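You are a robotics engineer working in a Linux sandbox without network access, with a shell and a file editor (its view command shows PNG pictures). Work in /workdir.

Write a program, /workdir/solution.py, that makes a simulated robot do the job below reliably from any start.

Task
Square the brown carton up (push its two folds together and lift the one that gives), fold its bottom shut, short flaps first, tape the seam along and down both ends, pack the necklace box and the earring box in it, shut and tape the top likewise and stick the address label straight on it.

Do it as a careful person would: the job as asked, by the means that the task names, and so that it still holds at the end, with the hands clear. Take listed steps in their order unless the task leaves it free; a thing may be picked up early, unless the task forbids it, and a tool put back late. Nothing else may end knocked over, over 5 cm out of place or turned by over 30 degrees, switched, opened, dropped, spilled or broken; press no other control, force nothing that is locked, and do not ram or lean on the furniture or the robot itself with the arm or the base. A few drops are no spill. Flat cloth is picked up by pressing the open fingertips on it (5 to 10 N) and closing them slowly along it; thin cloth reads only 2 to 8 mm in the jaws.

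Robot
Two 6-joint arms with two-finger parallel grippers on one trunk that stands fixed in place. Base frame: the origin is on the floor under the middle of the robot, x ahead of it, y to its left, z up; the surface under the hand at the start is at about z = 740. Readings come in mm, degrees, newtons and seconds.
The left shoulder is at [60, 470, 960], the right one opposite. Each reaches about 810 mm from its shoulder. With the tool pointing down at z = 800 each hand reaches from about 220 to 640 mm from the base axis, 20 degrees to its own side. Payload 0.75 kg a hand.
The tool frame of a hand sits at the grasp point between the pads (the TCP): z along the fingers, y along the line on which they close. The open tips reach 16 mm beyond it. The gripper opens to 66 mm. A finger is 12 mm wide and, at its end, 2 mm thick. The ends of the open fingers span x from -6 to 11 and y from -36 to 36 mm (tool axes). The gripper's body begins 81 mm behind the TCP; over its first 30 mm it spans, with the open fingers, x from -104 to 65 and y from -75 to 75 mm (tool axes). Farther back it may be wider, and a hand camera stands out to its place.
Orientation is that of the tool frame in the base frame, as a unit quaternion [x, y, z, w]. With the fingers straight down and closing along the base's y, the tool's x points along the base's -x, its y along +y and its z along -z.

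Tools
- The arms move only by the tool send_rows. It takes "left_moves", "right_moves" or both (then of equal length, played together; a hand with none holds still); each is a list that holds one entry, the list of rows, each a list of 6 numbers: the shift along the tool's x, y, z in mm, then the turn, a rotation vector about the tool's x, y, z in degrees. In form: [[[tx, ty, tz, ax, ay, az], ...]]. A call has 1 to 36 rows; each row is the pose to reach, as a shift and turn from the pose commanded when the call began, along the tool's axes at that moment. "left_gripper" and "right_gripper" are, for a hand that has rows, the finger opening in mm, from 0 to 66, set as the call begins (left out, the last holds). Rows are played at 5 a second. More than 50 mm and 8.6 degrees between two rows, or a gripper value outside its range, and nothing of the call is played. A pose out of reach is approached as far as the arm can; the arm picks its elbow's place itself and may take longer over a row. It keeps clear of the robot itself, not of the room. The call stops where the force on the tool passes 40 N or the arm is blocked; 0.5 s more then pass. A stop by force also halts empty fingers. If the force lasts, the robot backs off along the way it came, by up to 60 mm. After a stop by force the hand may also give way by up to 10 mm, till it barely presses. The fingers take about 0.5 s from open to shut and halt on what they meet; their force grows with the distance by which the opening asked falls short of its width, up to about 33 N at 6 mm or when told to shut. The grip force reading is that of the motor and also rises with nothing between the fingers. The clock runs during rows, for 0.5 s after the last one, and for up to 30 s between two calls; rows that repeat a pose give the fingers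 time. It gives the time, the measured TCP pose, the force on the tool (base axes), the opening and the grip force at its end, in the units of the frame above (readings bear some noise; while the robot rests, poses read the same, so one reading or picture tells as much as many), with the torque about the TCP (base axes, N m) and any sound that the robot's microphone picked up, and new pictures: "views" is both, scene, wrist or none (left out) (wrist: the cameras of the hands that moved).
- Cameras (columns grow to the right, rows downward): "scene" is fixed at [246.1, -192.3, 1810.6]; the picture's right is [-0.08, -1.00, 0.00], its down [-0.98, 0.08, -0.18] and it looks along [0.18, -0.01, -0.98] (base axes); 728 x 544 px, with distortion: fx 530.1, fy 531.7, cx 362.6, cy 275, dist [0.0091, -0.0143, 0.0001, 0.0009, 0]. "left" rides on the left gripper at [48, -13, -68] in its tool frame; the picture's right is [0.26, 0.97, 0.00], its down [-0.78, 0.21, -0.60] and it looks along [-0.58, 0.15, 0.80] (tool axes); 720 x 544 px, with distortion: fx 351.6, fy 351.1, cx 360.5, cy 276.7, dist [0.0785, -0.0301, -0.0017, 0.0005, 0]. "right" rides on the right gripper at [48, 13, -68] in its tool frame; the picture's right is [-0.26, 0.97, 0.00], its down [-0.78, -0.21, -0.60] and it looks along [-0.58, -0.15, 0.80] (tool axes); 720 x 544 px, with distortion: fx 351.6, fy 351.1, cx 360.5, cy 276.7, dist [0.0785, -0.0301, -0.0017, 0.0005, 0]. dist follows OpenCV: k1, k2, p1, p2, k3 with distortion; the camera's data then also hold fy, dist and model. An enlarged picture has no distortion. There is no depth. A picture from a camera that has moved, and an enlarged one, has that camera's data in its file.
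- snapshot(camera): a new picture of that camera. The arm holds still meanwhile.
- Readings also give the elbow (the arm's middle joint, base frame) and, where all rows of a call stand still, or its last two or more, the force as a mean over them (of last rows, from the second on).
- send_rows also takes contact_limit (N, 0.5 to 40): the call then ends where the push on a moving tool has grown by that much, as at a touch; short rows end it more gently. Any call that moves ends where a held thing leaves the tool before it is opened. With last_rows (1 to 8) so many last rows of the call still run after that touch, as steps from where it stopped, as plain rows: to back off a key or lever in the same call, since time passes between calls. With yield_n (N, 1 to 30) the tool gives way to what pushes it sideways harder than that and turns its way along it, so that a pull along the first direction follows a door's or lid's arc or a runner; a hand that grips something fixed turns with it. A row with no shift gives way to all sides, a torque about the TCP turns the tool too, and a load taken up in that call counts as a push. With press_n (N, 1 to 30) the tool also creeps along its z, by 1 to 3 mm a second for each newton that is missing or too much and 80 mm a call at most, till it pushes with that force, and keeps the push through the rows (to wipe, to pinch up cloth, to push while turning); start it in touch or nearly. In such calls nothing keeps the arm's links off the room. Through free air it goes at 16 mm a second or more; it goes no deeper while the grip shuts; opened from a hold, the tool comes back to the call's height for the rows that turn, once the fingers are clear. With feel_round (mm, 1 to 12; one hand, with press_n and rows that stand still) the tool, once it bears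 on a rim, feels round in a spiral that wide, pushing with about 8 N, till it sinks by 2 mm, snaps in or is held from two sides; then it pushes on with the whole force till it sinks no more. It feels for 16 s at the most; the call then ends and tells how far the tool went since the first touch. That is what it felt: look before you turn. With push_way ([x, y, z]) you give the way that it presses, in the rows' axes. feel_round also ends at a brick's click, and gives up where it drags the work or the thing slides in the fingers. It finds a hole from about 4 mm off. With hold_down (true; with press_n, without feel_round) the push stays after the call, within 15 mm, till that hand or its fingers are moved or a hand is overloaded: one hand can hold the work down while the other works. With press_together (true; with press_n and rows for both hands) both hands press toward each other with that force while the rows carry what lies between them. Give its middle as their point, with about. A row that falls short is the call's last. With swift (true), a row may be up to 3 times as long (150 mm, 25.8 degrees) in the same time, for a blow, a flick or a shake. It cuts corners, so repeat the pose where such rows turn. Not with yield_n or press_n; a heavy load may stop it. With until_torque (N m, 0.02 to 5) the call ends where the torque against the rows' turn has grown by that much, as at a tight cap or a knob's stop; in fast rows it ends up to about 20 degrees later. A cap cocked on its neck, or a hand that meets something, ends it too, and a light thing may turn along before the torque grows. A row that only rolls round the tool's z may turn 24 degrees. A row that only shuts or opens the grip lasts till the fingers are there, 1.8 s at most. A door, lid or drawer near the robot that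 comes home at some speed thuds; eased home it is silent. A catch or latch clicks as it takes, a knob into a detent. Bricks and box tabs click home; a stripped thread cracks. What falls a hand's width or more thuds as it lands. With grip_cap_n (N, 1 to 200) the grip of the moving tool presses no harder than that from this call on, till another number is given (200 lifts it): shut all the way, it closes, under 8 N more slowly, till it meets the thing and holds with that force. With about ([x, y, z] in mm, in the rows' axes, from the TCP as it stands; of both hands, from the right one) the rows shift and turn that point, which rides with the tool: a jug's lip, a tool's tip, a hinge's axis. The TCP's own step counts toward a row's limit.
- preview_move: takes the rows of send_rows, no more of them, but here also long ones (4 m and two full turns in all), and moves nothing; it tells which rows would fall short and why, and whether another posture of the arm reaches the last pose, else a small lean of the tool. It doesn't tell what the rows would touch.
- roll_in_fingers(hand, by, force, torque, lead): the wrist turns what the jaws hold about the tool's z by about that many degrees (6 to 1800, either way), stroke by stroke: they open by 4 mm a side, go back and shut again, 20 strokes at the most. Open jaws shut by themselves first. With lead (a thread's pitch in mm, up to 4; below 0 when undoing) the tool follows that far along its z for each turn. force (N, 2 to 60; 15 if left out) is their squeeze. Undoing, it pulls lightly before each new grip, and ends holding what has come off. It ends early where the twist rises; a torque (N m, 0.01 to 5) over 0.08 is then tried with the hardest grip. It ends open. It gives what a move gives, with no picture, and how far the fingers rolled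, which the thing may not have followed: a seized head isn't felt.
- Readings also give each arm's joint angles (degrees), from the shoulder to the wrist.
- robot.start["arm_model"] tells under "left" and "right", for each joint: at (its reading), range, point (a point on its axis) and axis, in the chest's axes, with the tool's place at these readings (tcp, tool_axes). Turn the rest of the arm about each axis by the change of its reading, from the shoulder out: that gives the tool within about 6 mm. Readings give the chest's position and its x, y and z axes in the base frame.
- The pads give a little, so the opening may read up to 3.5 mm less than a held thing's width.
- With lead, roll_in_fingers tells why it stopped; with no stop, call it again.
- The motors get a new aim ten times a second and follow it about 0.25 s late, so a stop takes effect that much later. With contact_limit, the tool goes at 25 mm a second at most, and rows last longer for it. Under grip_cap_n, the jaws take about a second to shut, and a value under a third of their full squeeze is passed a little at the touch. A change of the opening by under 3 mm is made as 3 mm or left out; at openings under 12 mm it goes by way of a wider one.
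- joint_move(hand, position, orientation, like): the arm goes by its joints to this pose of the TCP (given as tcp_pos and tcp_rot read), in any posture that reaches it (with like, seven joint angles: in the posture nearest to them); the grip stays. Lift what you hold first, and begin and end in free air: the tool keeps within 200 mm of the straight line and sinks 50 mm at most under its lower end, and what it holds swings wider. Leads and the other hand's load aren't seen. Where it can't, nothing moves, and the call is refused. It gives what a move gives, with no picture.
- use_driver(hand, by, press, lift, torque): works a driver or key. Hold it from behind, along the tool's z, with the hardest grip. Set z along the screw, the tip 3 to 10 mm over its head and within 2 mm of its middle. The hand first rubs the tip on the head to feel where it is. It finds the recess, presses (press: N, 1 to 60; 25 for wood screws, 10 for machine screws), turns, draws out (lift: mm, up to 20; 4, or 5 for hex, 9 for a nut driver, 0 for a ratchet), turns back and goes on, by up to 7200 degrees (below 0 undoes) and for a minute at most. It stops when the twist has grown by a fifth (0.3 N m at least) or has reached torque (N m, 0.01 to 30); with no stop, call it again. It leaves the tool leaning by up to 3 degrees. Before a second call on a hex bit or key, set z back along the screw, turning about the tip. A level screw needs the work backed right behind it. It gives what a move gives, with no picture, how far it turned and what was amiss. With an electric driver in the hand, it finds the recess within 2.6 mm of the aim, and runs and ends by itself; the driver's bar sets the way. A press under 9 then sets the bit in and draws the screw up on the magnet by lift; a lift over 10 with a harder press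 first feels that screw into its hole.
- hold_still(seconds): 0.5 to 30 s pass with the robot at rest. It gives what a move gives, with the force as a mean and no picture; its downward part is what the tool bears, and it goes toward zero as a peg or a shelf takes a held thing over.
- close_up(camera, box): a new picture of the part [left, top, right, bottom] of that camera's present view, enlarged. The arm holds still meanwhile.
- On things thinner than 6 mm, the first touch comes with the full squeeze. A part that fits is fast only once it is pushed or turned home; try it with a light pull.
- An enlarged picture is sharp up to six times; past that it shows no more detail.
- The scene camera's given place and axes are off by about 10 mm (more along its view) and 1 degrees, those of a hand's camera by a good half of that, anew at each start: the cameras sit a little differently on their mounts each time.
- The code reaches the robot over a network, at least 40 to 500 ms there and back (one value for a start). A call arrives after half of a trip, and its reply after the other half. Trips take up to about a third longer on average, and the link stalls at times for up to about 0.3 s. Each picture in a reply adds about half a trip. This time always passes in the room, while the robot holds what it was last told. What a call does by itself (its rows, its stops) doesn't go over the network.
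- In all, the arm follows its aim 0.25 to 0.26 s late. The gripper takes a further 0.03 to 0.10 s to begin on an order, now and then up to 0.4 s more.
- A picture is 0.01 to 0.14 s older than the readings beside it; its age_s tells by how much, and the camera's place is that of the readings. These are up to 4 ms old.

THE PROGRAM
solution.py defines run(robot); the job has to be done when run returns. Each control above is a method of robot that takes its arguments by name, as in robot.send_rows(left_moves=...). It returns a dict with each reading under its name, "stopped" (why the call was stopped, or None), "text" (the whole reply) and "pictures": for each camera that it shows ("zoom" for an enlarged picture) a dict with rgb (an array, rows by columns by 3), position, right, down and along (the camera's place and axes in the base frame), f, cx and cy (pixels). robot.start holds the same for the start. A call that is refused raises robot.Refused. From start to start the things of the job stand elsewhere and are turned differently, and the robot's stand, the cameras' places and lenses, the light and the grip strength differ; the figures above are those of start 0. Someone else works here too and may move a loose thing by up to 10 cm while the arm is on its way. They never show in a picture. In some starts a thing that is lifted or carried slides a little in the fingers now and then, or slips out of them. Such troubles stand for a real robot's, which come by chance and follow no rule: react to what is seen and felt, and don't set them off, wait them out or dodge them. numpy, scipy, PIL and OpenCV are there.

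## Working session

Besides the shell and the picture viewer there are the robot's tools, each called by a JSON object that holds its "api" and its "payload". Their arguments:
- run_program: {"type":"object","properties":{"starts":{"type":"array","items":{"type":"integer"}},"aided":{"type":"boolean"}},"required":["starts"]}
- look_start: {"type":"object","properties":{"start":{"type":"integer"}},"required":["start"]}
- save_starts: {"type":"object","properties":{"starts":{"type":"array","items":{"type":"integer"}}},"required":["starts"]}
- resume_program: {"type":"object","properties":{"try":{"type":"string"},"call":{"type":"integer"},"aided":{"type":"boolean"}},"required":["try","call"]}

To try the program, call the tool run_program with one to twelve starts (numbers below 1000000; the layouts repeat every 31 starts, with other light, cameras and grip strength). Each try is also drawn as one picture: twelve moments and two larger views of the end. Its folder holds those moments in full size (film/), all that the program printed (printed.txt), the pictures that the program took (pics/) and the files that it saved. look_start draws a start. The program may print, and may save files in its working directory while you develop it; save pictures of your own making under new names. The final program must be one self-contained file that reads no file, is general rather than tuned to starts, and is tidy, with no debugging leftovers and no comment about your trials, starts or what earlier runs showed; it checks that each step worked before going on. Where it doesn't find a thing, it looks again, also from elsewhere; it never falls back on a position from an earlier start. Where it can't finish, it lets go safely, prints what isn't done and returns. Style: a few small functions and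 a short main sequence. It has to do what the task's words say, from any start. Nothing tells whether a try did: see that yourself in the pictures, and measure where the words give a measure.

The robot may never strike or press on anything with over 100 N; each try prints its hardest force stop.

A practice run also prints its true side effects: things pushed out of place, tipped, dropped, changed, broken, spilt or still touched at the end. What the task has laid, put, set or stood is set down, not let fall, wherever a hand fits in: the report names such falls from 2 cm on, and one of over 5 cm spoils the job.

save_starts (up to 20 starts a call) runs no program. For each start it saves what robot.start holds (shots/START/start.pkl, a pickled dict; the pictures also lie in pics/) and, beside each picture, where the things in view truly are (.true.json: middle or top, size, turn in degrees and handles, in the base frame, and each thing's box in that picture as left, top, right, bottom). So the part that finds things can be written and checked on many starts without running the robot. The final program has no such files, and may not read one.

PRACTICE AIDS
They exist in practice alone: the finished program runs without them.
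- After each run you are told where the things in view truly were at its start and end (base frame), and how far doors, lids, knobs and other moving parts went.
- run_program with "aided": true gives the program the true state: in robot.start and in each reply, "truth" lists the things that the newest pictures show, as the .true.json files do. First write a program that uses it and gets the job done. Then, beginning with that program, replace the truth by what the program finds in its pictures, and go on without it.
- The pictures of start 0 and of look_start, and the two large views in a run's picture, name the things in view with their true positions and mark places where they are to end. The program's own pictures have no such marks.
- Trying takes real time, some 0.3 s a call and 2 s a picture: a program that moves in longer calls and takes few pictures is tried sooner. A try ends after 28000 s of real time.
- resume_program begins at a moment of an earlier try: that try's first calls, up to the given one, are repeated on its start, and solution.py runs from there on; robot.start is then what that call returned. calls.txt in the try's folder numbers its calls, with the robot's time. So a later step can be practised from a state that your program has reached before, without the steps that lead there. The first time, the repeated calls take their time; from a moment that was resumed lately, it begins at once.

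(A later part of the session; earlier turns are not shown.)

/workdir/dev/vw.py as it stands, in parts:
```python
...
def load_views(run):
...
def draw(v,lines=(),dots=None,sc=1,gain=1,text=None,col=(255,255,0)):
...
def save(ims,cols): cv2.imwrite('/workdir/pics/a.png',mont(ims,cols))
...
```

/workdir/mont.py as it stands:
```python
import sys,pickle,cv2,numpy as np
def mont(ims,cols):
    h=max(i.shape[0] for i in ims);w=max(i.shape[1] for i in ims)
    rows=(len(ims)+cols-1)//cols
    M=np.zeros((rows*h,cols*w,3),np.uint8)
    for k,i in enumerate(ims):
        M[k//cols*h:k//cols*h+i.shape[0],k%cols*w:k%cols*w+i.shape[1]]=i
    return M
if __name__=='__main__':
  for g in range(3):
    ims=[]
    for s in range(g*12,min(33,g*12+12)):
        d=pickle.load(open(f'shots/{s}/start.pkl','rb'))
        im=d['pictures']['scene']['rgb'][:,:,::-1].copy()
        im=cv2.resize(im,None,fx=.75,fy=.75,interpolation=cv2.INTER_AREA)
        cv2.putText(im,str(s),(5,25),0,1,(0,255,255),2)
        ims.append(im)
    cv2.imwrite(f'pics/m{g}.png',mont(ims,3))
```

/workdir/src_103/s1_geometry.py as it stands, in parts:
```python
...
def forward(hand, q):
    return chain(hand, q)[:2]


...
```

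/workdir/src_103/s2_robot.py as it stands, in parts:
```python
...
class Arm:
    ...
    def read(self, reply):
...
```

```bash
cd /workdir; cat src/s3_room.py; ls runs/104_start52/pics | sed -n 1,400p | tr '\n' ' ' | cut -c1-3000; cat dev/vw.py | head -60
```

```text
# ---------------------------------------------------------------- keeping clear of things

class Box:
    def __init__(self, centre, R, size):
        self.centre, self.R, self.half = np.asarray(centre, float), R, np.asarray(size, float) / 2

    @property
    def yaw(self):
        return heading(self.R[:, 0])

    def at(self, x, y, z):
        return self.centre + self.R @ [x, y, z]

    def but(self, **changes):
        new = copy.copy(self)
        vars(new).update(changes)
        return new

    def moved(self, p, R):
        return self.but(centre=p + R @ self.centre, R=R @ self.R)

    def seen_from(self, p, R):
        return self.moved(-R.T @ p, R.T)

    def grown(self, by):
        return self.but(half=self.half + by)

    def spots(self, shares):
        return self.centre + (shares * self.half) @ self.R.T

    def skin(self, step=1e3):
        """Points on its surface; without a step, its corners."""
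        grid = np.stack(np.meshgrid(*[np.linspace(-1, 1, int(2 * h / step) + 2) for h in self.half]), -1).reshape(-1, 3)
        return self.spots(grid[np.abs(grid).max(1) > .999])


def span(low, high):
    return Box(np.add(low, high) / 2, np.eye(3), np.abs(np.subtract(high, low)))


def rod(a, b, width):
    return Box((a + b) / 2, frame(b - a, np.array([.1, .2, 1])), (width, width, norm(b - a)))


def gaps(points, boxes, radii=0):
    """How far balls round the points keep from each box."""
    local = points @ np.hstack([box.R for box in boxes]) - np.concatenate([box.centre @ box.R for box in boxes])
    beyond = (np.abs(local) - np.concatenate([box.half for box in boxes])).reshape(len(points), -1, 3)
    outside = np.maximum(beyond, 0)
    depth = np.minimum(np.maximum(np.maximum(beyond[..., 0], beyond[..., 1]), beyond[..., 2]), 0)
    return (np.sqrt(np.einsum('ijk,ijk->ij', outside, outside)) + depth - np.reshape(radii, (-1, 1))).min(0)


PLATFORM = span((-400, -650, 633), (175, 650, 835))
GRIPPER = [span((-22, -75, -103), (22, 75, -81)), span((-104, -22, -111), (-22, 22, -96)),
           span((-125, -22, -145), (-22, 22, -111)), span((22, -24, -92), (65, 24, -66)),
           span((-32, -32, -200), (32, 32, -103))]
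GRIPPER_SKIN = np.vstack([box.skin(14) for box in GRIPPER])
FINGER = np.linspace(np.linspace([(-1, 0, 16), (-1, 2, 16)], [(9, 0, 16), (9, 2, 16)], 3),
                     np.linspace([(-34, 4, -62), (-34, 33, -62)], [(31, 4, -62), (31, 33, -62)], 3), 8).reshape(-1, 3)
SWEEP = np.array([10, 9, 7, 3.5, 3.5, 2.5])


def arm_boxes(hand, q, opening):
    p, R, _, points = chain(hand, q)
    w = opening / 2
    fingers = [span((-34, -w - 33, -81), (31, w + 33, -25)), span((-17, -w - 17, -25), (20, w + 17, 16))]
    return [box.moved(p, R) for box in GRIPPER + fingers] + [rod(*points[2:4], 76), rod(*points[1:3], 80)]


def clearances(hand, q, opening, room, load=None, touching=False):
    """How far the arm and its load keep from each box. Touching, the fingertips may go somewhat into them."""
    p, R, _, points = chain(hand, q)
    finger = FINGER + Y * opening / 2
    slack = -18 * np.clip((finger[:, 2] + 50) / 66, 0, 1) * touching
    hard = GRIPPER_SKIN if load is None else np.vstack([GRIPPER_SKIN, load])
    links = np.vstack([np.linspace(points[3], points[2], 9), np.linspace(points[2], points[1], 7)[1:5]])
    balls = np.vstack([p + np.vstack([finger, finger * [1, -1, 1], hard]) @ R.T, links])
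    return gaps(balls, room, np.r_[slack, slack, np.zeros(len(hard)), np.full(len(links), 42)])


def trace(hand, poses, q):
    """Joint angles through the poses, from q on, or None where the arm can't follow smoothly."""
    way = []
    for last, pose in zip(poses[:1] + poses, poses):
        parts = 1 + int(angle_between(last[1], pose[1]) / 15)
        for k in range(1, parts + 1):
            new = inverse(hand, pose if k == parts else between(last, pose, k / parts), q)
            if joint_margin(new) < 2 or new[4] * np.sign(q[4]) < 12 or np.abs(new - q).max() > 60:
                return None
            q = new
        way.append(q)
    return way


class Plan:
    """Of the options (key: poses) for a hand, the one that leaves most room. Rooms: one for all poses, or one each."""

    def __init__(self, hand, options, opening, rooms, load=None, bar=-25, cost=lambda *key: 0):
        self.hand, self.opening, self.score, self.joints = hand, opening, bar, None
        for key, poses in options.items():
            for first in postures(hand, *poses[0][:2]):
                way = trace(hand, poses, first)
                score = self.rate(way, rooms if isinstance(rooms[0], list) else [rooms] * len(poses), load, cost(*key))
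                if score > self.score:
                    self.score, self.key, self.poses, self.joints = score, key, poses, way
        if self.joints is None:
            raise NoWay(f'the {hand} hand has no room to work')

    def rate(self, way, rooms, load, cost):
        if way is None:
            return -np.inf
        cost += max(lack(joint_margin(q), 20) * .6 + lack(abs(q[4]), 25) * .5 + lack(q[2], 40) * .5 for q in way)
        cost += .03 * np.abs(np.diff(way, axis=0)).sum() + .02 * abs(way[0][3])
        score = 30 - cost
        for q, room in list(zip(way, rooms))[::-1]:
            if score > self.score:
                score = min(score, clearances(self.hand, q, self.opening, room, load, True).min() - cost)
        return score

    def boxes(self):
        return [box for q in self.joints for box in arm_boxes(self.hand, q, self.opening)]


def route(hand, a, b, opening, room, load=None):
    """Joint angles to pass on a free way from a to b."""
    ends = [(q, clearances(hand, q, opening, room, load) - 3) for q in (a, b)]

    def free(u, v):
        for t in sorted(np.linspace(0, 1, int(np.abs(v - u) @ SWEEP / 30) + 2)[1:], key=lambda t: abs(t - .6)):
            q = u + (v - u) * t
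            need = np.minimum(25, np.minimum(*(gap + np.abs(q - end) @ SWEEP * .04 for end, gap in ends)))
            if (clearances(hand, q, opening, room, load) < need).any():
                return False
        return True

    def raised(q, by):
        up = inverse(hand, shifted(forward(hand, q), by * Z), q)
        if joint_margin(up) > 2 and np.abs(up - q).max() < 60:
            return up
        return np.clip(q - [0, by / 8, 0, 0, 0, 0], LOWEST + 2, HIGHEST - 2)

    for via in [[]] + [[raised(q, by) for q in qs] for by in (60, 130, 220) for qs in ((a,), (b,), (a, b))]:
        if all(free(u, v) for u, v in zip([a] + via, via + [b])):
            return via + [b]
    way = random_route(a, b, free)
    if way is None:
        raise NoWay(f'the {hand} arm has no free way')
    short = []
    while len(way) > 1:
        way = way[next(i for i in range(len(way) - 1, 0, -1) if i == 1 or free(way[0], way[i])):]
        short.append(way[0])
    return short


def random_route(a, b, free):
    """Grow trees of free steps from both ends till they meet."""
    rng, trees = np.random.default_rng(0), ([[a]], [[b]])

    def nearest(tree, q):
        return min(tree, key=lambda way: np.abs(way[-1] - q) @ SWEEP)

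    for k in range(1500):
        aim = a + (b - a) * rng.random() + rng.normal([0, -15, 0, 0, 0, 0], [25, 25, 25, 40, 35, 40])
        aim = np.clip(aim, LOWEST + 3, HIGHEST - 3)
        way = nearest(trees[k % 2], aim)
        step = aim - way[-1]
        q = way[-1] + step * min(1, rng.choice([60, 200, 500]) / (np.abs(step) @ SWEEP))
        if free(way[-1], q):
            trees[k % 2].append(way + [q])
            rest = nearest(trees[1 - k % 2], q)
            if free(q, rest[-1]):
                return (way + [q] + rest[::-1])[::1 - 2 * (k % 2)]
    return None


def bulk(arm):
    """An arm and what it holds, as boxes in the room."""
    return arm_boxes(arm.hand, arm.goal, arm.opening) + [box.moved(*arm.aim) for box in arm.cargo()]


def skin(boxes, step=20):
    return np.vstack([box.skin(step) for box in boxes])


def travel(bot, hand, q, room, opening=None):
    """Take an arm to q, clear of the room and of the other arm."""
    arm, room = bot.arms[hand], room + bulk(bot.arms[other(hand)])
    load, opening = (skin(arm.cargo()), None) if arm.held else (None, opening)
    for via in route(hand, arm.goal, q, arm.opening if opening is None else opening, room, load):
        bot.swing({hand: via}, None if opening is None else {hand: opening})
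    if np.abs(arm.q - q).max() > 12:
        bot.jump(hand, q)


def rise(bot, hands, height):
    """Lift hands straight up, or also toward their shoulders as far as their reach asks."""
    def above(arm):
        home = unit((shoulder(arm.hand) - arm.aim[0]) * [1, 1, 0])
        poses = [shifted(arm.aim, Z * height + home * back) for back in range(0, 96, 12)]
        return next((pose for pose in poses if joint_margin(inverse(arm.hand, pose, arm.goal)) > 4), arm.aim)

    bot.follow({hand: [above(bot.arms[hand])] for hand in hands}, speed=12)


000_left.json 000_left.png 000_right.json 000_right.png 000_scene.json 000_scene.png 008_right.json 008_right.png 012_right.json 012_right.png 016_right.json 016_right.png 020_right.json 020_right.png 028_right.json 028_right.png 033_right.json 033_right.png 037_right.json 037_right.png 041_right.json 041_right.png 045_right.json 045_right.png 051_left.json 051_left.png 055_left.json 055_left.png 058_left.json 058_left.png 064_left.json 064_left.png 068_left.json 068_left.png 072_left.json 072_left.png 075_left.json 075_left.png 079_left.json 079_left.png 082_left.json 082_left.png 086_scene.json 086_scene.png 087_zoom.json 087_zoom.png 096_scene.json 096_scene.png 097_left.json 097_left.png 098_right.json 098_right.png 099_scene.json 099_scene.png 100_left.json 100_left.png 101_right.json 101_right.png 102_zoom.json 102_zoom.png 103_zoom.json 103_zoom.png 104_zoom.json 104_zoom.png 105_scene.json 105_scene.png 106_left.json 106_left.png 107_right.json 107_right.png 108_zoom.json 108_zoom.png 109_zoom.json 109_zoom.png 110_scene.json 110_scene.png 111_left.json 111_left.png 112_right.json 112_right.png 113_zoom.json 113_zoom.png 114_zoom.json 114_zoom.png 115_zoom.json 115_zoom.png 116_scene.json 116_scene.png 117_left.json 117_left.png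 118_right.json 118_right.png 119_zoom.json 119_zoom.png 120_zoom.json 120_zoom.png 121_zoom.json 121_zoom.png 122_scene.json 122_scene.png 123_left.json 123_left.png 124_right.json 124_right.png 125_zoom.json 125_zoom.png 126_zoom.json 126_zoom.png 127_zoom.json 127_zoom.png 131_zoom.json 131_zoom.png 132_zoom.json 132_zoom.png 133_zoom.json 133_zoom.png 143_zoom.json 143_zoom.png 144_zoom.json 144_zoom.png 149_zoom.json 149_zoom.png 150_zoom.json 150_zoom.png 151_zoom.json 151_zoom.png 155_zoom.json 155_zoom.png 157_zoom.json 157_zoom.png 158_zoom.json 158_zoom.png 172_zoom.json 172_zoom.png 173_zoom.json 173_zoom.png 178_zoom.json 178_zoom.png 179_zoom.json 179_zoom.png 180_zoom.json 180_zoom.png 190_zoom.json 190_zoom.png 191_zoom.json 191_zoom.png 196_zoom.json 196_zoom.png 197_zoom.json 197_zoom.png 198_zoom.json 198_zoom.png 218_scene.json 218_scene.png 219_left.json 219_left.png 220_right.json 220_right.png 231_zoom.json 231_zoom.png 232_zoom.json 232_zoom.png 233_zoom.json 233_zoom.png 234_zoom.json 234_zoom.png 235_zoom.json 235_zoom.png 236_zoom.json 236_zoom.png 237_zoom.json 237_zoom.png 238_zoom.json 238_zoom.png 242_zoom.json 242_zoom.png 243_zoom.json 243_zoom.png 244_zoom.json 244_zoom.png 269_scene.json 269_scene.png 272_scene.json 272_scene.png 286_zoom.json 286_zoom.png 287_zoom.json 287_zoom.png 288_zoom.json 288_zoom.png 293_zoom.json 293_zoom.png 294_zoom.json 294_zoom.png 295_zoom.json 295_zoom.png 308_zoom.json 308_zoom.png 309_zoom.json 309_zoom.png 310_zoom.json 310_zoom.png 313_zoom.json 313_zoom.png 314_zoom.json 314_zoom.png 315_zoom.json 315_zoom.png 329_zoom.json 329_zoom.png 330_zoom.json 330_zoom.png 331_zoom.json 331_zoom.png 335_zoom.json 335_zoom.png 336_zoom.json 336_zoom.png 3
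import sys,glob,pickle,cv2
sys.path.insert(0,'/workdir')
from mont import mont
import re,json
for f in sorted(glob.glob('/workdir/src/s[0-9]_*.py')): exec(compile(open(f).read(),f,'exec'))
np.set_printoptions(precision=1, suppress=True, linewidth=200)
def load_views(run):
    d=glob.glob(f'/workdir/runs/{run}')[0]; L=pickle.load(open(d+'/views.pkl','rb'))
    fs=sorted(glob.glob(d+'/pics/*.png'),key=lambda f:int(f.split('/')[-1].split('_')[0]))
    fs=[f for f in fs if not f.split('/')[-1].startswith('000')][-len(L):] if len(L) else []
    out=[]
    for f,s in zip(fs,L):
        v=View.__new__(View); vars(v).update(s); v.file=f; v.rgb=np.ascontiguousarray(cv2.imread(f)[...,::-1]); out.append(v)
        j=json.load(open(f[:-4]+'.json')) if not hasattr(v,'lens') else None
        if j is None: v.K=np.array([[v.focal[0],0,v.middle[0]],[0,v.focal[1],v.middle[1]],Z])
        else: v.lens=np.array(j.get('dist',np.zeros(5)),float)
        v.rgb=cv2.undistort(v.rgb,v.K,v.lens)
        assert f.endswith(('zoom' if v.zoom else v.camera)+'.png'),(f,v.camera)
    return out
def draw(v,lines=(),dots=None,sc=1,gain=1,text=None,col=(255,255,0)):
    im=cv2.convertScaleAbs(cv2.resize(v.rgb[...,::-1],None,fx=sc,fy=sc,interpolation=cv2.INTER_AREA if sc<1 else cv2.INTER_CUBIC),alpha=gain)
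    for L in lines:
        uv=(v.pixels(np.array(L,float))+.5)*sc-.5
        if np.abs(uv).max()<5e3: cv2.polylines(im,[np.round(uv*8).astype(np.int32)],False,col,1,cv2.LINE_AA,3)
    if dots is not None:
        for u in np.round((v.pixels(dots)+.5)*sc-.5).astype(int): cv2.circle(im,tuple(int(x) for x in u),1,col,-1)
    if text is not None: cv2.putText(im,str(text),(4,16),0,.55,(0,255,255),2)
    return im
def save(ims,cols): cv2.imwrite('/workdir/pics/a.png',mont(ims,cols))
def all_truth(views):
    T={}
    for v in views: T.update(v.truth)
    return T
def over(v,thing,sc=1,crop=True,gain=1,pad=15):
    pts,kinds,w=thing.sketch().marks(v,thing.place); P=pts[kinds<DIRECTIONS]
    im=cv2.convertScaleAbs(cv2.resize(v.rgb[...,::-1],None,fx=sc,fy=sc,interpolation=cv2.INTER_AREA if sc<1 else cv2.INTER_CUBIC),alpha=gain)
    uv=np.round((v.pixels(P)+.5)*sc-.5).astype(int); ok=(uv>=0).all(1)&(uv<im.shape[1::-1]).all(1)
    for u in uv[ok]: cv2.rectangle(im,(int(u[0]),int(u[1])),(int(u[0])+1,int(u[1])+1),(255,255,0),-1)
    if crop and ok.any(): lo=np.maximum(uv[ok].min(0)-pad,0); hi=uv[ok].max(0)+pad; im=im[lo[1]:hi[1],lo[0]:hi[0]]
    return im
def tile(ims,width=1500):
    rows=[[]]
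    for im in ims:
        if sum(i.shape[1]+4 for i in rows[-1])+im.shape[1]>width and rows[-1]: rows.append([])
        rows[-1].append(im)
    out=np.zeros((sum(max(i.shape[0] for i in r)+4 for r in rows),max(sum(i.shape[1]+4 for i in r) for r in rows),3),np.uint8); y=0
    for r in rows:
        x=0
        for i in r: out[y:y+i.shape[0],x:x+i.shape[1]]=i; x+=i.shape[1]+4
        y+=max(i.shape[0] for i in r)+4
    cv2.imwrite('/workdir/pics/a.png',out)
def thaw(o):
    if isinstance(o, dict) and '__c' in o:
        c = globals()[o['__c']]; n = c.__new__(c); vars(n).update(thaw(o['v'])); return n
    if isinstance(o, dict): return {k: thaw(v) for k, v in o.items()}
    if isinstance(o, list): return [thaw(v) for v in o]
    return o
_V={}
def get_fit(run,k):
    if run not in _V: _V.clear(); _V[run]=load_views(run),pickle.load(open(f'/workdir/runs/{run}/fits.pkl','rb'))
```

```bash
cd /workdir; cat src/s7_senses.py src/s9_main.py; cat src/dv_hooks.py | head -5; cat mkr
```

```text
# ---------------------------------------------------------------- knowing where things are

WATCH = {hand: postures(hand, *eye_pose(hand, np.array([215, 410 * s - 25, 1240]), (430, -70, 860), 0, 21))[0]
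         for hand, s in SIDE.items()}
ITEMS = [Item('necklace box', (120, 50, 30), 'teal'), Item('earring box', (70, 50, 34), 'pink')]


def table_edges(views):
    """x of the wooden table's front edge and y of its left edge: the last lines along which it gets much brighter."""
    def step(ahead, along, point):
        grid = np.array([[point(a, b) for b in along] for a in ahead], float)
        changes = []
        for view in views:
            colour = np.log(view.sample(grid) + 15.)
            colour[view.sample(grid, (~covered(view)).astype(np.uint8)) == 0] = np.nan
            changes.append(colour[4:] - colour[:-4])
        changes = np.ma.masked_invalid(np.concatenate(changes, 1))
        change = np.ma.median(changes, 1).filled(0) @ [2, 0, -1] * ramp(changes.count(1).min(1), 0, 25)
        return ahead[np.flatnonzero(change >= max(.15, change.max() * .45)).max(initial=0)]

    front = step(range(172, 380, 3), range(-450, 150, 8), lambda x, y: (x, y, TABLE))
    return front, step(range(460, 150, -3), range(front + 20, 800, 6), lambda y, x: (x, y, TABLE))


class Job:
    """The robot and what it knows of the things round it."""

    def __init__(self, robot):
        self.bot, self.things, self.fixed, self.packed, self.retries = Bot(robot), {}, list(SURROUNDINGS), set(), 0
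        self.gun_home = self.label = None

    @property
    def carton(self):
        return self.things['carton']

    def room(self, *without):
        return self.fixed + [box for name, thing in self.things.items() if name not in without for box in thing.boxes()]

    def withdraw(self, hands=SIDE):
        """Take those of the hands that are free to where they watch the work."""
        for arm in map(self.bot.arms.get, hands):
            if not arm.busy and not arm.held and np.abs(arm.goal - WATCH[arm.hand]).max() > 2:
                travel(self.bot, arm.hand, WATCH[arm.hand], self.room())

    def evidence(self, views, thing):
        top = skin(thing.boxes(), 1e3)[:, 2].max()
        hiding = [box for name, near in self.things.items() for box in near.boxes()
                  if name != thing.name and box.centre[2] > top + 10]
        hiding += [box.moved(*arm.pose) for arm in self.bot.arms.values() for box in arm.cargo() if arm.held.name != thing.name]
        return [Evidence(view, hiding) for view in views]

    def look_at(self, thing):
        """Evidence from enlarged pictures of all cameras that have the thing in view."""
        corners, views = skin(thing.boxes(), 1e3), []
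        margin = max(30, 125 - thing.half[0])
        region = np.vstack([corners + [x, y, 0] for x in (-margin, margin) for y in (-margin, margin)])
        for camera, view in self.bot.whole_views.items():
            if camera in SIDE:
                if isinstance(self.bot.arms[camera].held, Gun) and not isinstance(thing, Gun):
                    continue
                (p, R), (offset, mount), view = self.bot.arms[camera].pose, camera_mount(camera), copy.copy(view)
                view.eye = p + R @ offset, R @ mount
            pixels = view.pixels(skin(thing.boxes(), 30))
            if ((pixels > 0) & (pixels < view.size)).all(1).mean() > .2:
                views.append(self.bot.view(camera, view.box_round(region)))
        return self.evidence(views, thing)

    def measure(self, *guesses):
        """Look for a thing round its guessed places and shapes, and keep the one that fits best."""
        for _ in range(3):
            evidences = self.look_at(guesses[0])
            thing = best_fit(evidences, guesses, 110, 35)
            if norm(thing.place[:2] - guesses[0].place[:2]) < 30:
                break
            guesses = [thing]
        quality, seen = judge(evidences, thing.sketch(), thing.place)
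        if quality < thing.fair_fit or seen < .4:
            raise Lost(f'the {thing.name} is not seen')
        self.things[thing.name] = thing
        return thing

    def peer(self, hand, target, places):
        """Turn a hand's camera on the target from the first of the places that it reaches well."""
        options = {(rank, roll): [eye_pose(hand, place, target, roll)] for rank, place in enumerate(places) for roll in range(-150, 181, 30)}
        travel(self.bot, hand, Plan(hand, options, 66, self.room(), cost=lambda rank, _: rank * 5).joints[0], self.room(), 66)

    def search(self, *guesses, reach=200, turn=180):
        """Look for a thing all over the table; failing that, with each free hand from nearer by."""
        self.withdraw()
        views, target = [self.bot.view(camera) for camera in ('scene', *SIDE)], guesses[0].centre
        free = [hand for hand, arm in self.bot.arms.items() if not arm.busy and not arm.held]
        for hand in [None] + sorted(free, key=lambda hand: norm(shoulder(hand) - target)):
            with suppress(Lost, NoWay):
                if hand:
                    self.withdraw()
                    home = unit((shoulder(hand) - target) * [1, 1, 0])
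                    self.peer(hand, target, [np.r_[(target + home * back)[:2], 1150] for back in range(60, 400, 60)])
                    views += [self.bot.view(hand), self.bot.view()]
                return self.measure(best_fit(self.evidence(views, guesses[0]), guesses, reach, turn))
        raise Lost(f'the {guesses[0].name} was not found')

    def find(self, thing):
        """Look for a thing that may have moved or fallen."""
        try:
            return self.measure(*thing.variants())
        except Lost:
            return self.search(*thing.variants(), reach=300)

    def survey(self):
        self.withdraw()
        self.front, self.left_edge = table_edges([self.bot.view(camera) for camera in ('scene', *SIDE)])
        self.fixed.append(span((175, self.left_edge + 50, TABLE), (1100, 1100, 830)))
        self.search(Feeder().placed((570, self.left_edge - 170, 0)), turn=75)
        self.search(Gun().placed((490, -480, 0)), turn=60)
        for item in ITEMS:
            self.search(item.placed((self.front + 160, self.left_edge - 170, 0)), turn=90)
        self.search(Carton().resting().placed((470, -200, -90)))


def best_fit(evidences, guesses, reach, turn):
    return max((fit(evidences, guess, reach, turn) for guess in guesses),
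               key=lambda thing: 2 * score(evidences, thing) + judge(evidences, thing.sketch(), thing.place)[0])


def engage(job, name, planner):
    """Take hands to the starts of their plans for a thing and look again. Gives the thing and the plans, fitted to it."""
    for _ in range(3):
        before = job.things[name]
        plans = planner(before)
        job.withdraw([hand for hand in SIDE if all(plan.hand != hand for plan in plans)])
        for plan in plans:
            travel(job.bot, plan.hand, plan.joints[0], job.room(), plan.opening)
        now = job.measure(before)
        if norm(now.place[:2] - before.place[:2]) < 12 and abs(wrap(now.yaw - before.yaw)) < 4:
            turn = rz(now.yaw - before.yaw)
            for plan in plans:
                plan.poses = [(now.centre + turn @ (p - before.centre), turn @ R, *load) for p, R, *load in plan.poses]
            return now, *plans
    raise Trouble(f'the {name} does not keep still')


def push_flaps(job, plans):
    job.bot.follow({plan.hand: plan.poses[1:] for plan in plans}, speed=8)
    if any(norm(arm.aim[0] - arm.pose[0]) > 20 for arm in job.bot.arms.values()):
        raise Trouble('a flap does not give way')


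def leave(job, hands, *expected, height=70):
    """Take the hands away and see what has become of the thing."""
    rise(job.bot, hands, height)
    job.things[expected[0].name] = expected[0]
    job.withdraw()
    return job.measure(*expected)


# ---------------------------------------------------------------- the job

def until(job, done, action, *arguments, tries=3):
    """Repeat an action till its result is seen."""
    for _ in range(tries):
        if done():
            return
        action(job, *arguments)
    if not done():
        raise Trouble(f'{action.__name__.replace("_", " ")} did not work')


def get_ready(job):
    for hand in SIDE:
        job.bot.jump(hand)
    job.things.clear()
    job.leaflet = calibrate(job.bot, 50 * job.retries)
    job.fixed.append(job.leaflet)
    job.survey()


def make_room(job):
    choose_places(job)
    clear_the_way(job)


def bring_carton(job, place):
    until(job, lambda: not job.carton.lying, stand_up)
    within = (15, 5) if job.retries else (30, 9)
    until(job, lambda: near(job.carton, place, *within), carry if job.carton.upper[3] < 30 else slide_shut, place)


def square_carton(job):
    if job.carton.shear < 20:
        until(job, lambda: near(job.carton, job.squaring_place, 18, 7), drag_flat)
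    until(job, lambda: abs(job.carton.shear - 90) < 12, square_up)


def shut_and_tape(job, place):
    bring_carton(job, place)
    if min(job.carton.upper[1::2]) < 30:
        until(job, lambda: min(job.carton.upper[::2]) > 50, fold_short_flaps)
        for side in SHORT_FLAPS:
            crimp(job, side)
            until(job, lambda: job.carton.upper[side] > 80, crimp, side)
    bare = bare_ends(job)
    if 1 in bare:
        tape_far_half(job)
    if -1 in bare:
        tape_near_half(job)
    if bare:
        put_gun_down(job)
        job.measure(job.carton)
        if bare_ends(job):
            raise Trouble('a part of the seam has no tape')


def turn_carton(job):
    until(job, lambda: job.carton.lower[0], turn_over)


def pack_boxes(job):
    for item, side in zip(ITEMS, (1, -1)):
        if item.name not in job.packed:
            bring_carton(job, job.top_place)
            until(job, lambda: max(job.carton.upper[1::2]) < -7, spread_long_flaps)
            pack_item(job, item.name, side)


def shut_top(job):
    job.gun_rest = job.gun_home
    shut_and_tape(job, job.top_place)


def put_gun_back(job):
    until(job, lambda: not job.things['tape gun'].upside_down, flip_gun)
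    bring_gun(job, job.gun_rest.place)


def stick_label(job):
    if not job.label:
        if not job.bot.left.held:
            bring_carton(job, job.top_place)
            peel_label(job)
        lay_label(job)
    press_label(job)


STEPS = [('find the things', get_ready), ('make room', make_room), ('square the carton up', square_carton),
         ('fold and tape the bottom', lambda job: shut_and_tape(job, job.bottom_place)),
         ('turn the carton over', turn_carton), ('pack the two boxes', pack_boxes),
         ('fold and tape the top', shut_top), ('put the tape gun back', put_gun_back), ('stick the label on', stick_label)]


def let_go(job):
    """End all pressing and take the hands away. What they carry stays in them."""
    bot = job.bot
    for hand, arm in bot.arms.items():
        bot.jump(hand)
        if arm.held and arm.opening < 15 and not isinstance(arm.held, Label):
            job.things[arm.held.name], arm.held = arm.held.moved(*arm.pose).variants()[0], None
        arm.busy = False
        if not arm.held and 1 < arm.opening < 60:
            with suppress(Trouble):
                bot.grip(hand, min(66, arm.opening + 35))
    for hand, arm in bot.arms.items():
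        if isinstance(arm.held, Gun):
            park_gun(job)
        elif np.abs(arm.goal - WATCH[hand]).max() > 5:
            with suppress(Trouble):
                bot.go(hand, shifted(arm.aim, -25 * arm.aim[1][:, 2] * (not arm.held)), speed=8)
            with suppress(Trouble):
                rise(bot, [hand], 120 if arm.held else 70)
    job.withdraw()


def put_down(job):
    """Lay down the tape gun or a box that a hand still carries."""
    if job.bot.right.held:
        put_gun_down(job)
    if isinstance(job.bot.left.held, Item):
        set_item_down(job)


def recover(job):
    """After a mishap, free the hands and find everything again."""
    let_go(job)
    if 'carton' not in job.things:
        return
    for name in ('carton', 'tape gun'):
        if name in job.things:
            job.find(job.things[name])
    for item in [thing for thing in job.things.values() if isinstance(thing, Item)]:
        find_item(job, item)
    put_down(job)
    if job.gun_home:
        put_gun_back(job)


def attempt(job, step, most=6):
    for job.retries in range(most):
        try:
            if job.retries:
                recover(job)
            return step(job)
        except Trouble as trouble:
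            if job.retries == most - 1:
                raise
            print(f'Trying again: {trouble}.')


def run(robot):
    job = Job(robot)
    for done, (_, step) in enumerate(STEPS):
        try:
            attempt(job, step)
        except Exception as trouble:
            for action in (let_go, put_down):
                with suppress(Trouble):
                    action(job)
            print(f'Stopped: {trouble}. Not done: {", ".join(what for what, _ in STEPS[done:])}.')
            return
    print('The carton is packed, taped and labelled.')
# ---- DEV HOOKS
import pickle, time, copy, traceback, os
np.set_printoptions(precision=1, suppress=True, linewidth=200)
class Log:
    def __init__(self, robot):
#!/bin/sh
# ./mkr [RUN CALL] ; env LAST, RECOVER
cd /workdir; R=None; [ -n "$1" ] && R="('$1', $2)"
(cat src/s[0-9]_*.py src/dv_hooks.py src/dv_run.py; echo "RESUME = $R; LAST = ${LAST:-len(STEPS)}; RECOVER = ${RECOVER:-2}"; [ -n "$EXTRA" ] && cat src/dv_$EXTRA.py) > solution.py; python3 -m py_compile solution.py
```

```bash
cd /workdir; cat > /tmp/v.py <<'E'
import sys; sys.path.insert(0,'/workdir'); exec(open('/workdir/dev/vw.py').read())
V=load_views('104_start52')
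ims=[]
for i in (122,123,124,125,126,127,161,162,163):
    v=V[i]; ims.append(draw(v,sc=.68,text=f'{i} {v.camera} {v.file.split("/")[-1]}'))
save(ims,3)
E
python3 /tmp/v.py; sed -n 60,100p dev/vw.py; cat src/dv_hooks.py
```

```text
    if run not in _V: _V.clear(); _V[run]=load_views(run),pickle.load(open(f'/workdir/runs/{run}/fits.pkl','rb'))
    V,F=_V[run]; idx,g,r,reach,turn,who=F[k]
    return [V[i] for i in idx if i>=0],thaw(g),thaw(r)
def show_fit(run,ks,sc=.7,thing=None,width=1500):
    ims=[]
    for k in ks:
        vs,g,r=get_fit(run,k); ims+=[over(v,thing or r,sc,gain=1.2) for v in vs]
    tile(ims,width)
# ---- DEV HOOKS
import pickle, time, copy, traceback, os
np.set_printoptions(precision=1, suppress=True, linewidth=200)
class Log:
    def __init__(self, robot):
        self.robot = robot; self.start = robot.start; self.Refused = robot.Refused; self.n = 0; self.truth = {}; self.t = robot.start.get('t', 0); self.views = []
        self.took(robot.start)
    def took(self, r):
        if 'truth' in r: self.last = {t['name'].replace('brown carton ', ''): t for t in r['truth']}; self.truth.update(self.last)
        if r.get('t'): self.t = r['t']
    def __getattr__(self, name):
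        def f(**kw):
            try: r = getattr(self.robot, name)(**kw)
            finally: self.n += 1
            self.took(r); self.reply = r
            if r.get('stopped'): print(f'  STOP {self.t:.0f}s call {self.n}', str(r['stopped'])[:90])
            if 'short' in r['text']: print(f'  SHORT {self.t:.0f}s call {self.n}', [l[:150] for l in r['text'].split('\n') if 'short' in l])
            return r
        return f
_view = Bot.view
def _logged_view(self, camera='scene', box=None):
    v = _view(self, camera, box); log = self.robot
    if isinstance(log, Log):
        d = dict(vars(v)); d['rgb'] = None; d.update(truth=copy.deepcopy(getattr(log, 'last', {})), zoom=box is not None, call=log.n, tag=getattr(log, 'tag', ''), t=log.t)
        log.views.append(d); v.index = len(log.views)-1
    return v
Bot.view = _logged_view
def dump_views(log): pickle.dump(log.views, open('views.pkl', 'wb'))
```

View /workdir/pics/a.png

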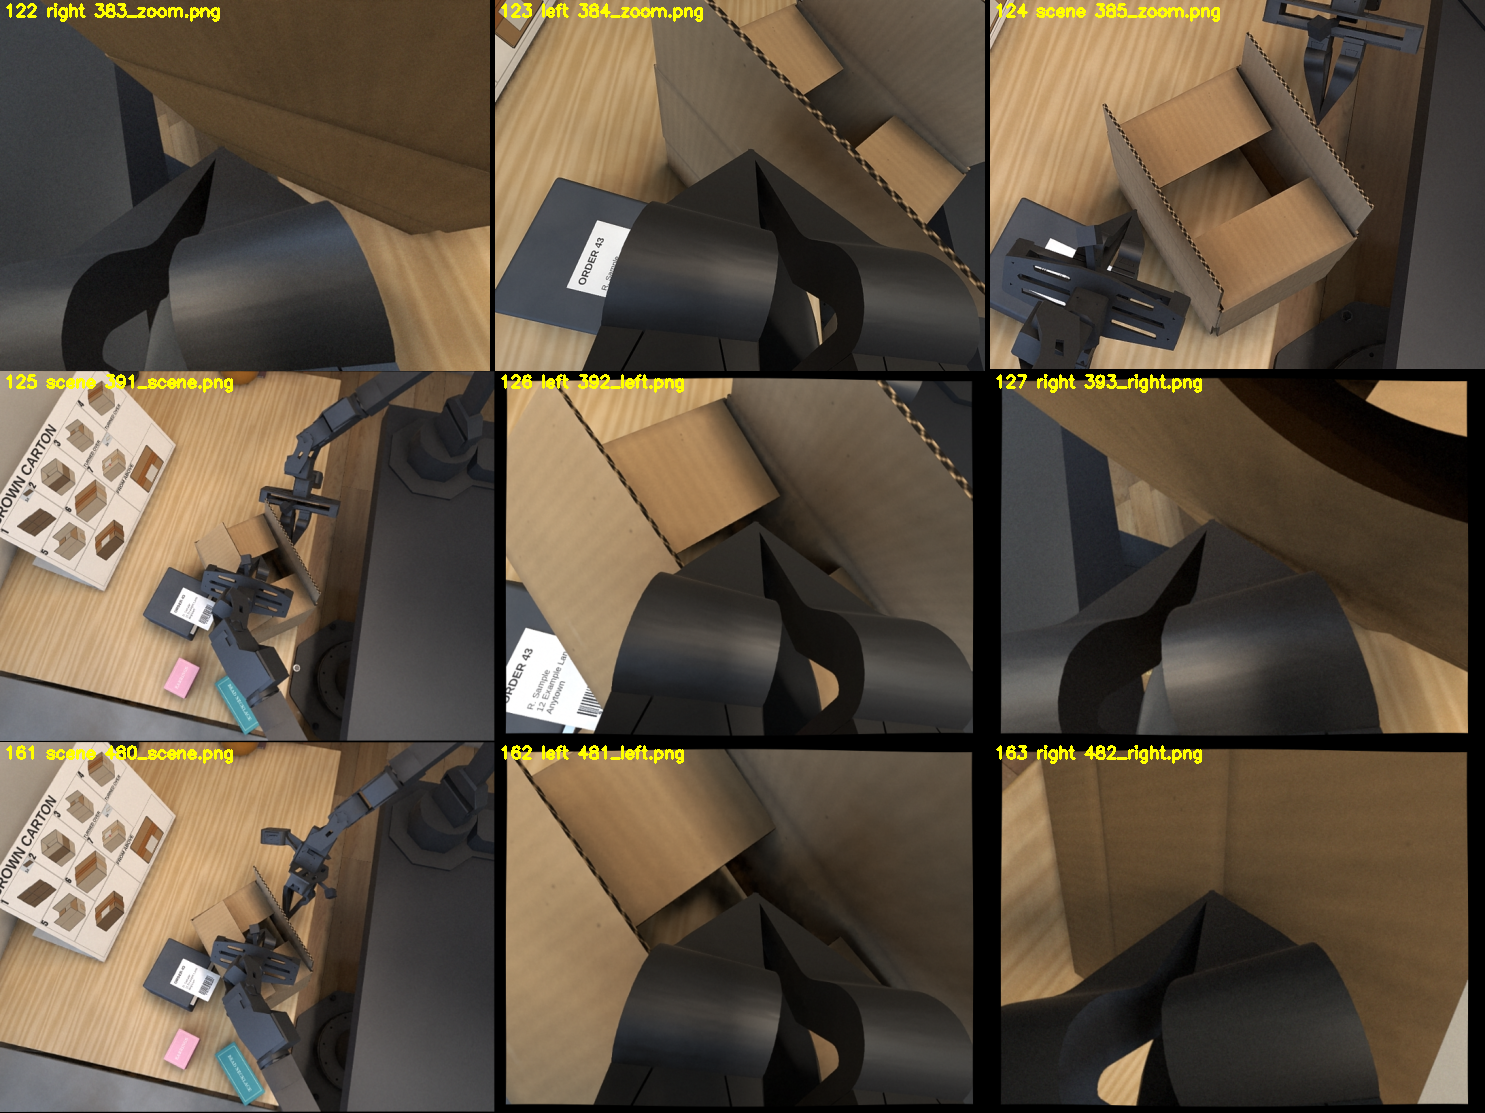

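```bash
cd /workdir; cat > /tmp/v.py <<'E'
import sys; sys.path.insert(0,'/workdir'); exec(open('/workdir/dev/vw.py').read())
L=pickle.load(open('runs/104_start52/views.pkl','rb'))
for i in (124,125,161):
    print(i, L[i]['call'])
    for k,t in L[i]['truth'].items():
        if 'flap' in k or 'wall' in k or 'carton' in k: print('  ',k,t['centre'],t['yaw'],t['tilt'],t.get('now'), t.get('size'))
    for h,(q,o) in L[i]['arms'].items():
        p,R=forward(h,q); print(h,q,p+R@[4,0,16],R[:,2])
E
python3 /tmp/v.py; grep -h "e<shut_long\|engage<shut_long" runs/10[0-4]_*/log.txt | grep -o "shear [0-9./None]*" | sort | uniq -c
```

```text
124 345
   brown carton [321.0, -170.0, 866.0] -47.0 90 None [210.0, 101.0, 4.0]
      1 shear 84.0/87.5
     27 shear 87.0/87.4
      5 shear 87.0/87.5
      1 shear 87.0/87.6
      1 shear 87.0/87.7
      2 shear 87.0/87.8
      1 shear 87.0/88.0
      1 shear 87.0/88.3
      6 shear 88.5/87.4
      1 shear 88.5/87.5
      1 shear 88.5/87.6
      1 shear 88.5/87.7
      3 shear 88.5/87.8
      1 shear 88.5/88.0
      1 shear 90.0/87.9
      1 shear 90.0/89.4
      2 shear 90.0/89.7
      1 shear 91.5/87.4
      1 shear 91.5/87.5
      3 shear 91.5/87.6
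      4 shear 91.5/87.7
      3 shear 91.5/87.8
      3 shear 91.5/87.9
      3 shear 91.5/88.0
      2 shear 91.5/88.1
      1 shear 91.5/88.2
      3 shear 91.5/88.3
      2 shear 91.5/88.4
      1 shear 91.5/88.5
      2 shear 91.5/88.6
      2 shear 91.5/88.7
      1 shear 91.5/88.9
      1 shear 91.5/89.2
      4 shear 93.0/87.4
      6 shear 93.0/87.5
      2 shear 93.0/87.6
      1 shear 93.0/87.7
      1 shear 93.0/87.9Traceback (most recent call last):
  File "/tmp/v.py", line 6, in <module>
    if 'flap' in k or 'wall' in k or 'carton' in k: print('  ',k,t['centre'],t['yaw'],t['tilt'],t.get('now'), t.get('size'))
                                                                             ~^^^^^^^
KeyError: 'yaw'
```

```bash
cd /workdir; W=220 ./lg 104_start52 438 800 "XXX" | grep -v "find_item\|packed\|tape g" | cut -c1-170
```

```text
438 views 161 {'brown carton': ([359,-136,882],-49,96),'necklace box': ([391,153,755],45,0),'earring box': ([521,131,757],166,0)}
438 RECOVER
453 F48 find<recover [413 -92 -47] q0.66 s2.8 rlsrls err [3.6 -2 -0.5] yaw -0.6 shear 91.5/None flaps [98,44,98,2]/[98,-,-,2]
459 CARRY
459 plan move_by_flap r -11 (38,0,0,1)
464 F52 e<move_by_flap [413 -91 -46] q0.61 s2.2 rls err [3.9 -1 -0.5] yaw -0.3 shear 91.5/90.9 flaps [101,44,95,2]/[98,43,97,2]
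478 F53 l<move_by_flap [384 -125 -49] q0.63 s2.7 rls err [2.1 -2.9 -0.5] yaw 0.2 flaps [98,41,95,2]/[98,43,97,1]
478 CRIMP 0
478 plan crimp r 3 (-20,-10,-1)
483 F54 e<crimp [384 -125 -49] q0.63 s2.2 rls err [2.1 -2.6 -0.5] yaw 0.2 shear 90/90.1 flaps [98,44,95,2]/[98,43,97,1]
495 F55 l<crimp [388 -133 -48] q0.60 s2.7 rls err [1 -3.6 -0.5] yaw -0.1 flaps [100,41,95,2]/[99,43,97,1]
495 CRIMP 2
495 plan crimp r 3 (20,-10,1)
500 F56 e<crimp [390 -134 -49] q0.64 s1.6 rls err [3.5 -3.5 -0.5] yaw -0.7 shear 90/88.9 flaps [100,41,95,2]/[99,43,97,1]
512 F57 l<crimp [386 -123 -46] q0.63 s2.8 rls err [1.3 -3 -0.5] yaw -0.2 shear 88.5/None flaps [100,41,94,2]/[99,43,98,1]
512 BARE_ENDS
512 TAPE_FAR_HALF
512 SHUT_LONG_FLAPS
512 plan shut_long_flaps l 13 (40,[35,45],180)
512 plan seam_plan l 14 (0,45,180)
512 plan shut_long_flaps r 11 (40,[35,45],180)
518 F58 e<shut_long_flaps [387 -123 -46] q0.64 s1.6 rls err [2.9 -3 -0.5] yaw -0 shear 87/88.3 flaps [103,44,97,2]/[99,43,98,1]
519 force right 39 J3 118 ['push_flaps','shut_long_flaps']
520 force right 33 J3 118 ['rise','shut_long_flaps']
520 HOLD_FLAPS
520 plan seam_plan l 14 (0,45,180)
521 force right 31 J3 118 ['swing','travel']
531 F60 e<hold_flaps [429 -81 -55] q0.49 s1.7 rlsrls err [11.5 -2.6 -8.8] yaw 0 tilt 97 shear 97.5/92.4 flaps [99,39,96,92]/[99,44,97,5]
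531 plan seam_plan l 12 (-30,38,180)
539 F61 e<hold_flaps [430 -81 -56] q0.46 s1.4 rls err [11.2 -2.6 -8.8] yaw -0.9 tilt 97 shear 97.5/92.4 flaps [99,39,99,92]/[99,44,97,5]
547 F62 l<hold_flaps [415 -91 -52] q0.61 s2.2 rls err [3.8 -2.4 -0.5] yaw -0.4 shear 91.5/92.4 flaps [90,81,90,92]/[99,90,100,1]
547 DRAG_GUN
547 plan drag_gun r 26 (1,0)
569 seat [-1.3 -0.2 4.4] turn 3.6 q0.53 s2.1 err in gun [0.1 -3.5 -2.9] truth 42 86 [948,1259] F64
573 roll (15,64.25) rips 0 e [-2.8 -1.4 3.6] op 21.7
574 roll (15,64.25) rips 0 e [-2.5 -1.8 3.5] op 21.7
575 roll (100,64.25) rips 0 e [4.1 -2.1 -12.7] op 21.7
578 roll (15,64.25) rips 0 e [-0.1 -1.1 1.3] op 21.7
579 roll (15,64.25) rips 0 e [-3 -2.8 2.7] op 21.7
580 roll (100,64.25) rips 0 e [4.7 -2.5 -11.4] op 21.8
583 roll (15,64.25) rips 0 e [-1.4 -1.3 2.3] op 21.7
584 roll (15,64.25) rips 0 e [-2.9 -2.8 2.8] op 21.7
585 roll (100,64.25) rips 0 e [4.4 -1.8 -15.4] op 21.7
588 roll (120.5,37) rips 0 e [-7.5 -1.3 5.7] op 22.6
589 roll (122.5,0) rips 0 e [-4.6 0.5 -1.2] op 22.7
590 force right 29 J3 53 ['roll_on_wall','tape_far_half']
591 roll (120.5,37) rips 0 e [-8.3 -2 2.9] op 22.7
592 roll (122.5,0) rips 0 e [-2.8 0.5 0.6] op 22.7
594 force right 30 J3 56 ['roll_on_wall','tape_far_half']
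594 roll (120.5,37) rips 0 e [-8.9 -2.9 -0.2] op 22.7
595 roll (122.5,0) rips 0 e [-3.2 2.1 4.2] op 22.7
605 F66 l<tape_far_half [375 -81 -68] q0.67 s2 lsls err [3 -0.9 -0.5] yaw 0.3 flaps [99,55,93,1]/[99,53,-,1]
605 TROUBLE Trouble('the tape does not hold the flaps') ['shut_and_tape:2375','tape_far_half:2186']
608 RECOVER
615 F67 find<recover [375 -81 -68] q0.68 s2 ls err [2.8 -1.3 -0.5] yaw 0.2 flaps [99,52,93,1]/[99,53,-,1]
618 PUT_GUN_DOWN
628 CARRY
628 plan move_by_flap r 27 (0,0,0,1)
633 F71 e<move_by_flap [375 -82 -68] q0.64 s2.3 rls err [3 -1.9 -0.5] yaw 0 shear 87/87.4 flaps [99,52,90,1]/[99,53,98,1]
648 F72 l<move_by_flap [386 -127 -49] q0.64 s2.8 rls err [2 -2.7 -0.5] yaw -0.1 flaps [102,52,96,1]/[99,53,98,1]
648 CRIMP 0
648 plan crimp r 4 (20,10,-1)
653 F73 e<crimp [387 -127 -49] q0.66 s2.2 rls err [2.6 -3.2 -0.5] yaw -0.3 shear 87/87.4 flaps [102,52,96,1]/[99,53,98,1]
654 force right 30 J3 85 ['crimp','shut_and_tape']
655 force right 33 J3 85 ['grip','crimp']
663 F74 l<crimp [402 -118 -49] q0.62 s2.9 rls err [2.1 -0.8 -0.5] yaw -0.6 flaps [100,52,96,-2]/[99,54,97,-1]
663 CRIMP 2
663 plan crimp r 3 (-20,10,1)
668 F75 e<crimp [404 -120 -48] q0.63 s1.4 rls err [4.4 -2.8 -0.5] yaw -0.3 shear 87/87.4 flaps [100,52,96,-5]/[99,54,97,-1]
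678 F76 l<crimp [411 -111 -53] q0.66 s2.9 rls err [3.8 -1.9 -0.5] yaw -0.8 flaps [100,55,97,-2]/[99,54,98,-1]
678 BARE_ENDS
678 TAPE_FAR_HALF
678 SHUT_LONG_FLAPS
678 plan shut_long_flaps l 9 (40,[35,45],180)
678 plan seam_plan l 12 (-30,38,180)
678 plan shut_long_flaps r 12 (-20,[35,45],90)
685 F77 e<shut_long_flaps [409 -112 -52] q0.62 s1.7 rls err [2.4 -2.8 -0.5] yaw -0.3 shear 90/89.4 flaps [100,52,97,-2]/[99,54,98,-1]
688 TROUBLE Trouble('stopped in row 18 (right hand): the force on the tool passed its limit at 40 N (the readings are from after the stop)') ['shut_and_tape:2375','tape_f
692 views 249 {'brown carton': ([371,-118,905],-57,108),'necklace box': ([391,153,755],45,0),'earring box': ([521,131,757],166,0)}
692 RECOVER
695 force left 31 J3 44 ['let_go','recover']
704 F78 find<recover [390 -112 -57] q0.61 s2.8 rls err [3.3 -2.2 -0.5] yaw -0.3 flaps [100,55,97,1]/[99,54,97,1]
710 CARRY
710 plan move_by_flap r 28 (0,0,0,1)
715 F82 e<move_by_flap [391 -113 -58] q0.58 s2.3 rls err [3.8 -2.6 -0.5] yaw -0.5 shear 88.5/87.4 flaps [100,58,97,1]/[99,54,97,1]
727 F83 l<move_by_flap [384 -129 -49] q0.65 s2.8 rls err [3.4 -1.8 -0.5] yaw -0.2 flaps [100,55,97,1]/[99,54,97,0]
727 CRIMP 0
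727 plan crimp r 1 (20,10,-1)
732 F84 e<crimp [384 -129 -49] q0.64 s2.2 rls err [3.6 -2.6 -0.5] yaw -0.4 shear 87/87.4 flaps [100,55,97,1]/[99,54,97,0]
733 force right 29 J3 86 ['crimp','shut_and_tape']
734 force right 30 J3 86 ['grip','crimp']
742 F85 l<crimp [400 -115 -51] q0.63 s2.8 rls err [4.2 -1.3 -0.5] yaw 0.2 flaps [100,55,97,-2]/[99,54,98,-1]
742 CRIMP 2
742 plan crimp r 1 (-20,10,1)
747 F86 e<crimp [401 -116 -51] q0.65 s1.4 rls err [4.7 -2.3 -0.5] yaw -0.3 shear 90/90.1 flaps [100,55,97,-2]/[99,54,98,-1]
757 F87 l<crimp [408 -106 -54] q0.61 s2.8 rls err [4.6 -1.8 -0.5] yaw -0.3 flaps [100,55,91,-2]/[99,55,-,-1]
757 BARE_ENDS
757 TAPE_FAR_HALF
757 SHUT_LONG_FLAPS
757 plan shut_long_flaps l 10 (40,[35,45],180)
757 plan seam_plan l 12 (-30,38,180)
757 plan shut_long_flaps r 12 (-20,[35,45],90)
758 force left 29 J3 39 ['swing','travel']
764 F88 e<shut_long_flaps [405 -107 -54] q0.64 s1.7 rls err [2.4 -3.2 -0.5] yaw -0.1 shear 90/89.7 flaps [100,55,97,-2]/[99,55,98,-1]
767 TROUBLE Trouble('stopped in row 18 (right hand): the force on the tool passed its limit at 40 N (the readings are from after the stop)') ['shut_and_tape:2375','tape_f
771 views 282 {'brown carton': ([369,-113,905],-60,109),'necklace box': ([391,153,755],45,0),'earring box': ([521,131,757],166,0)}
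```

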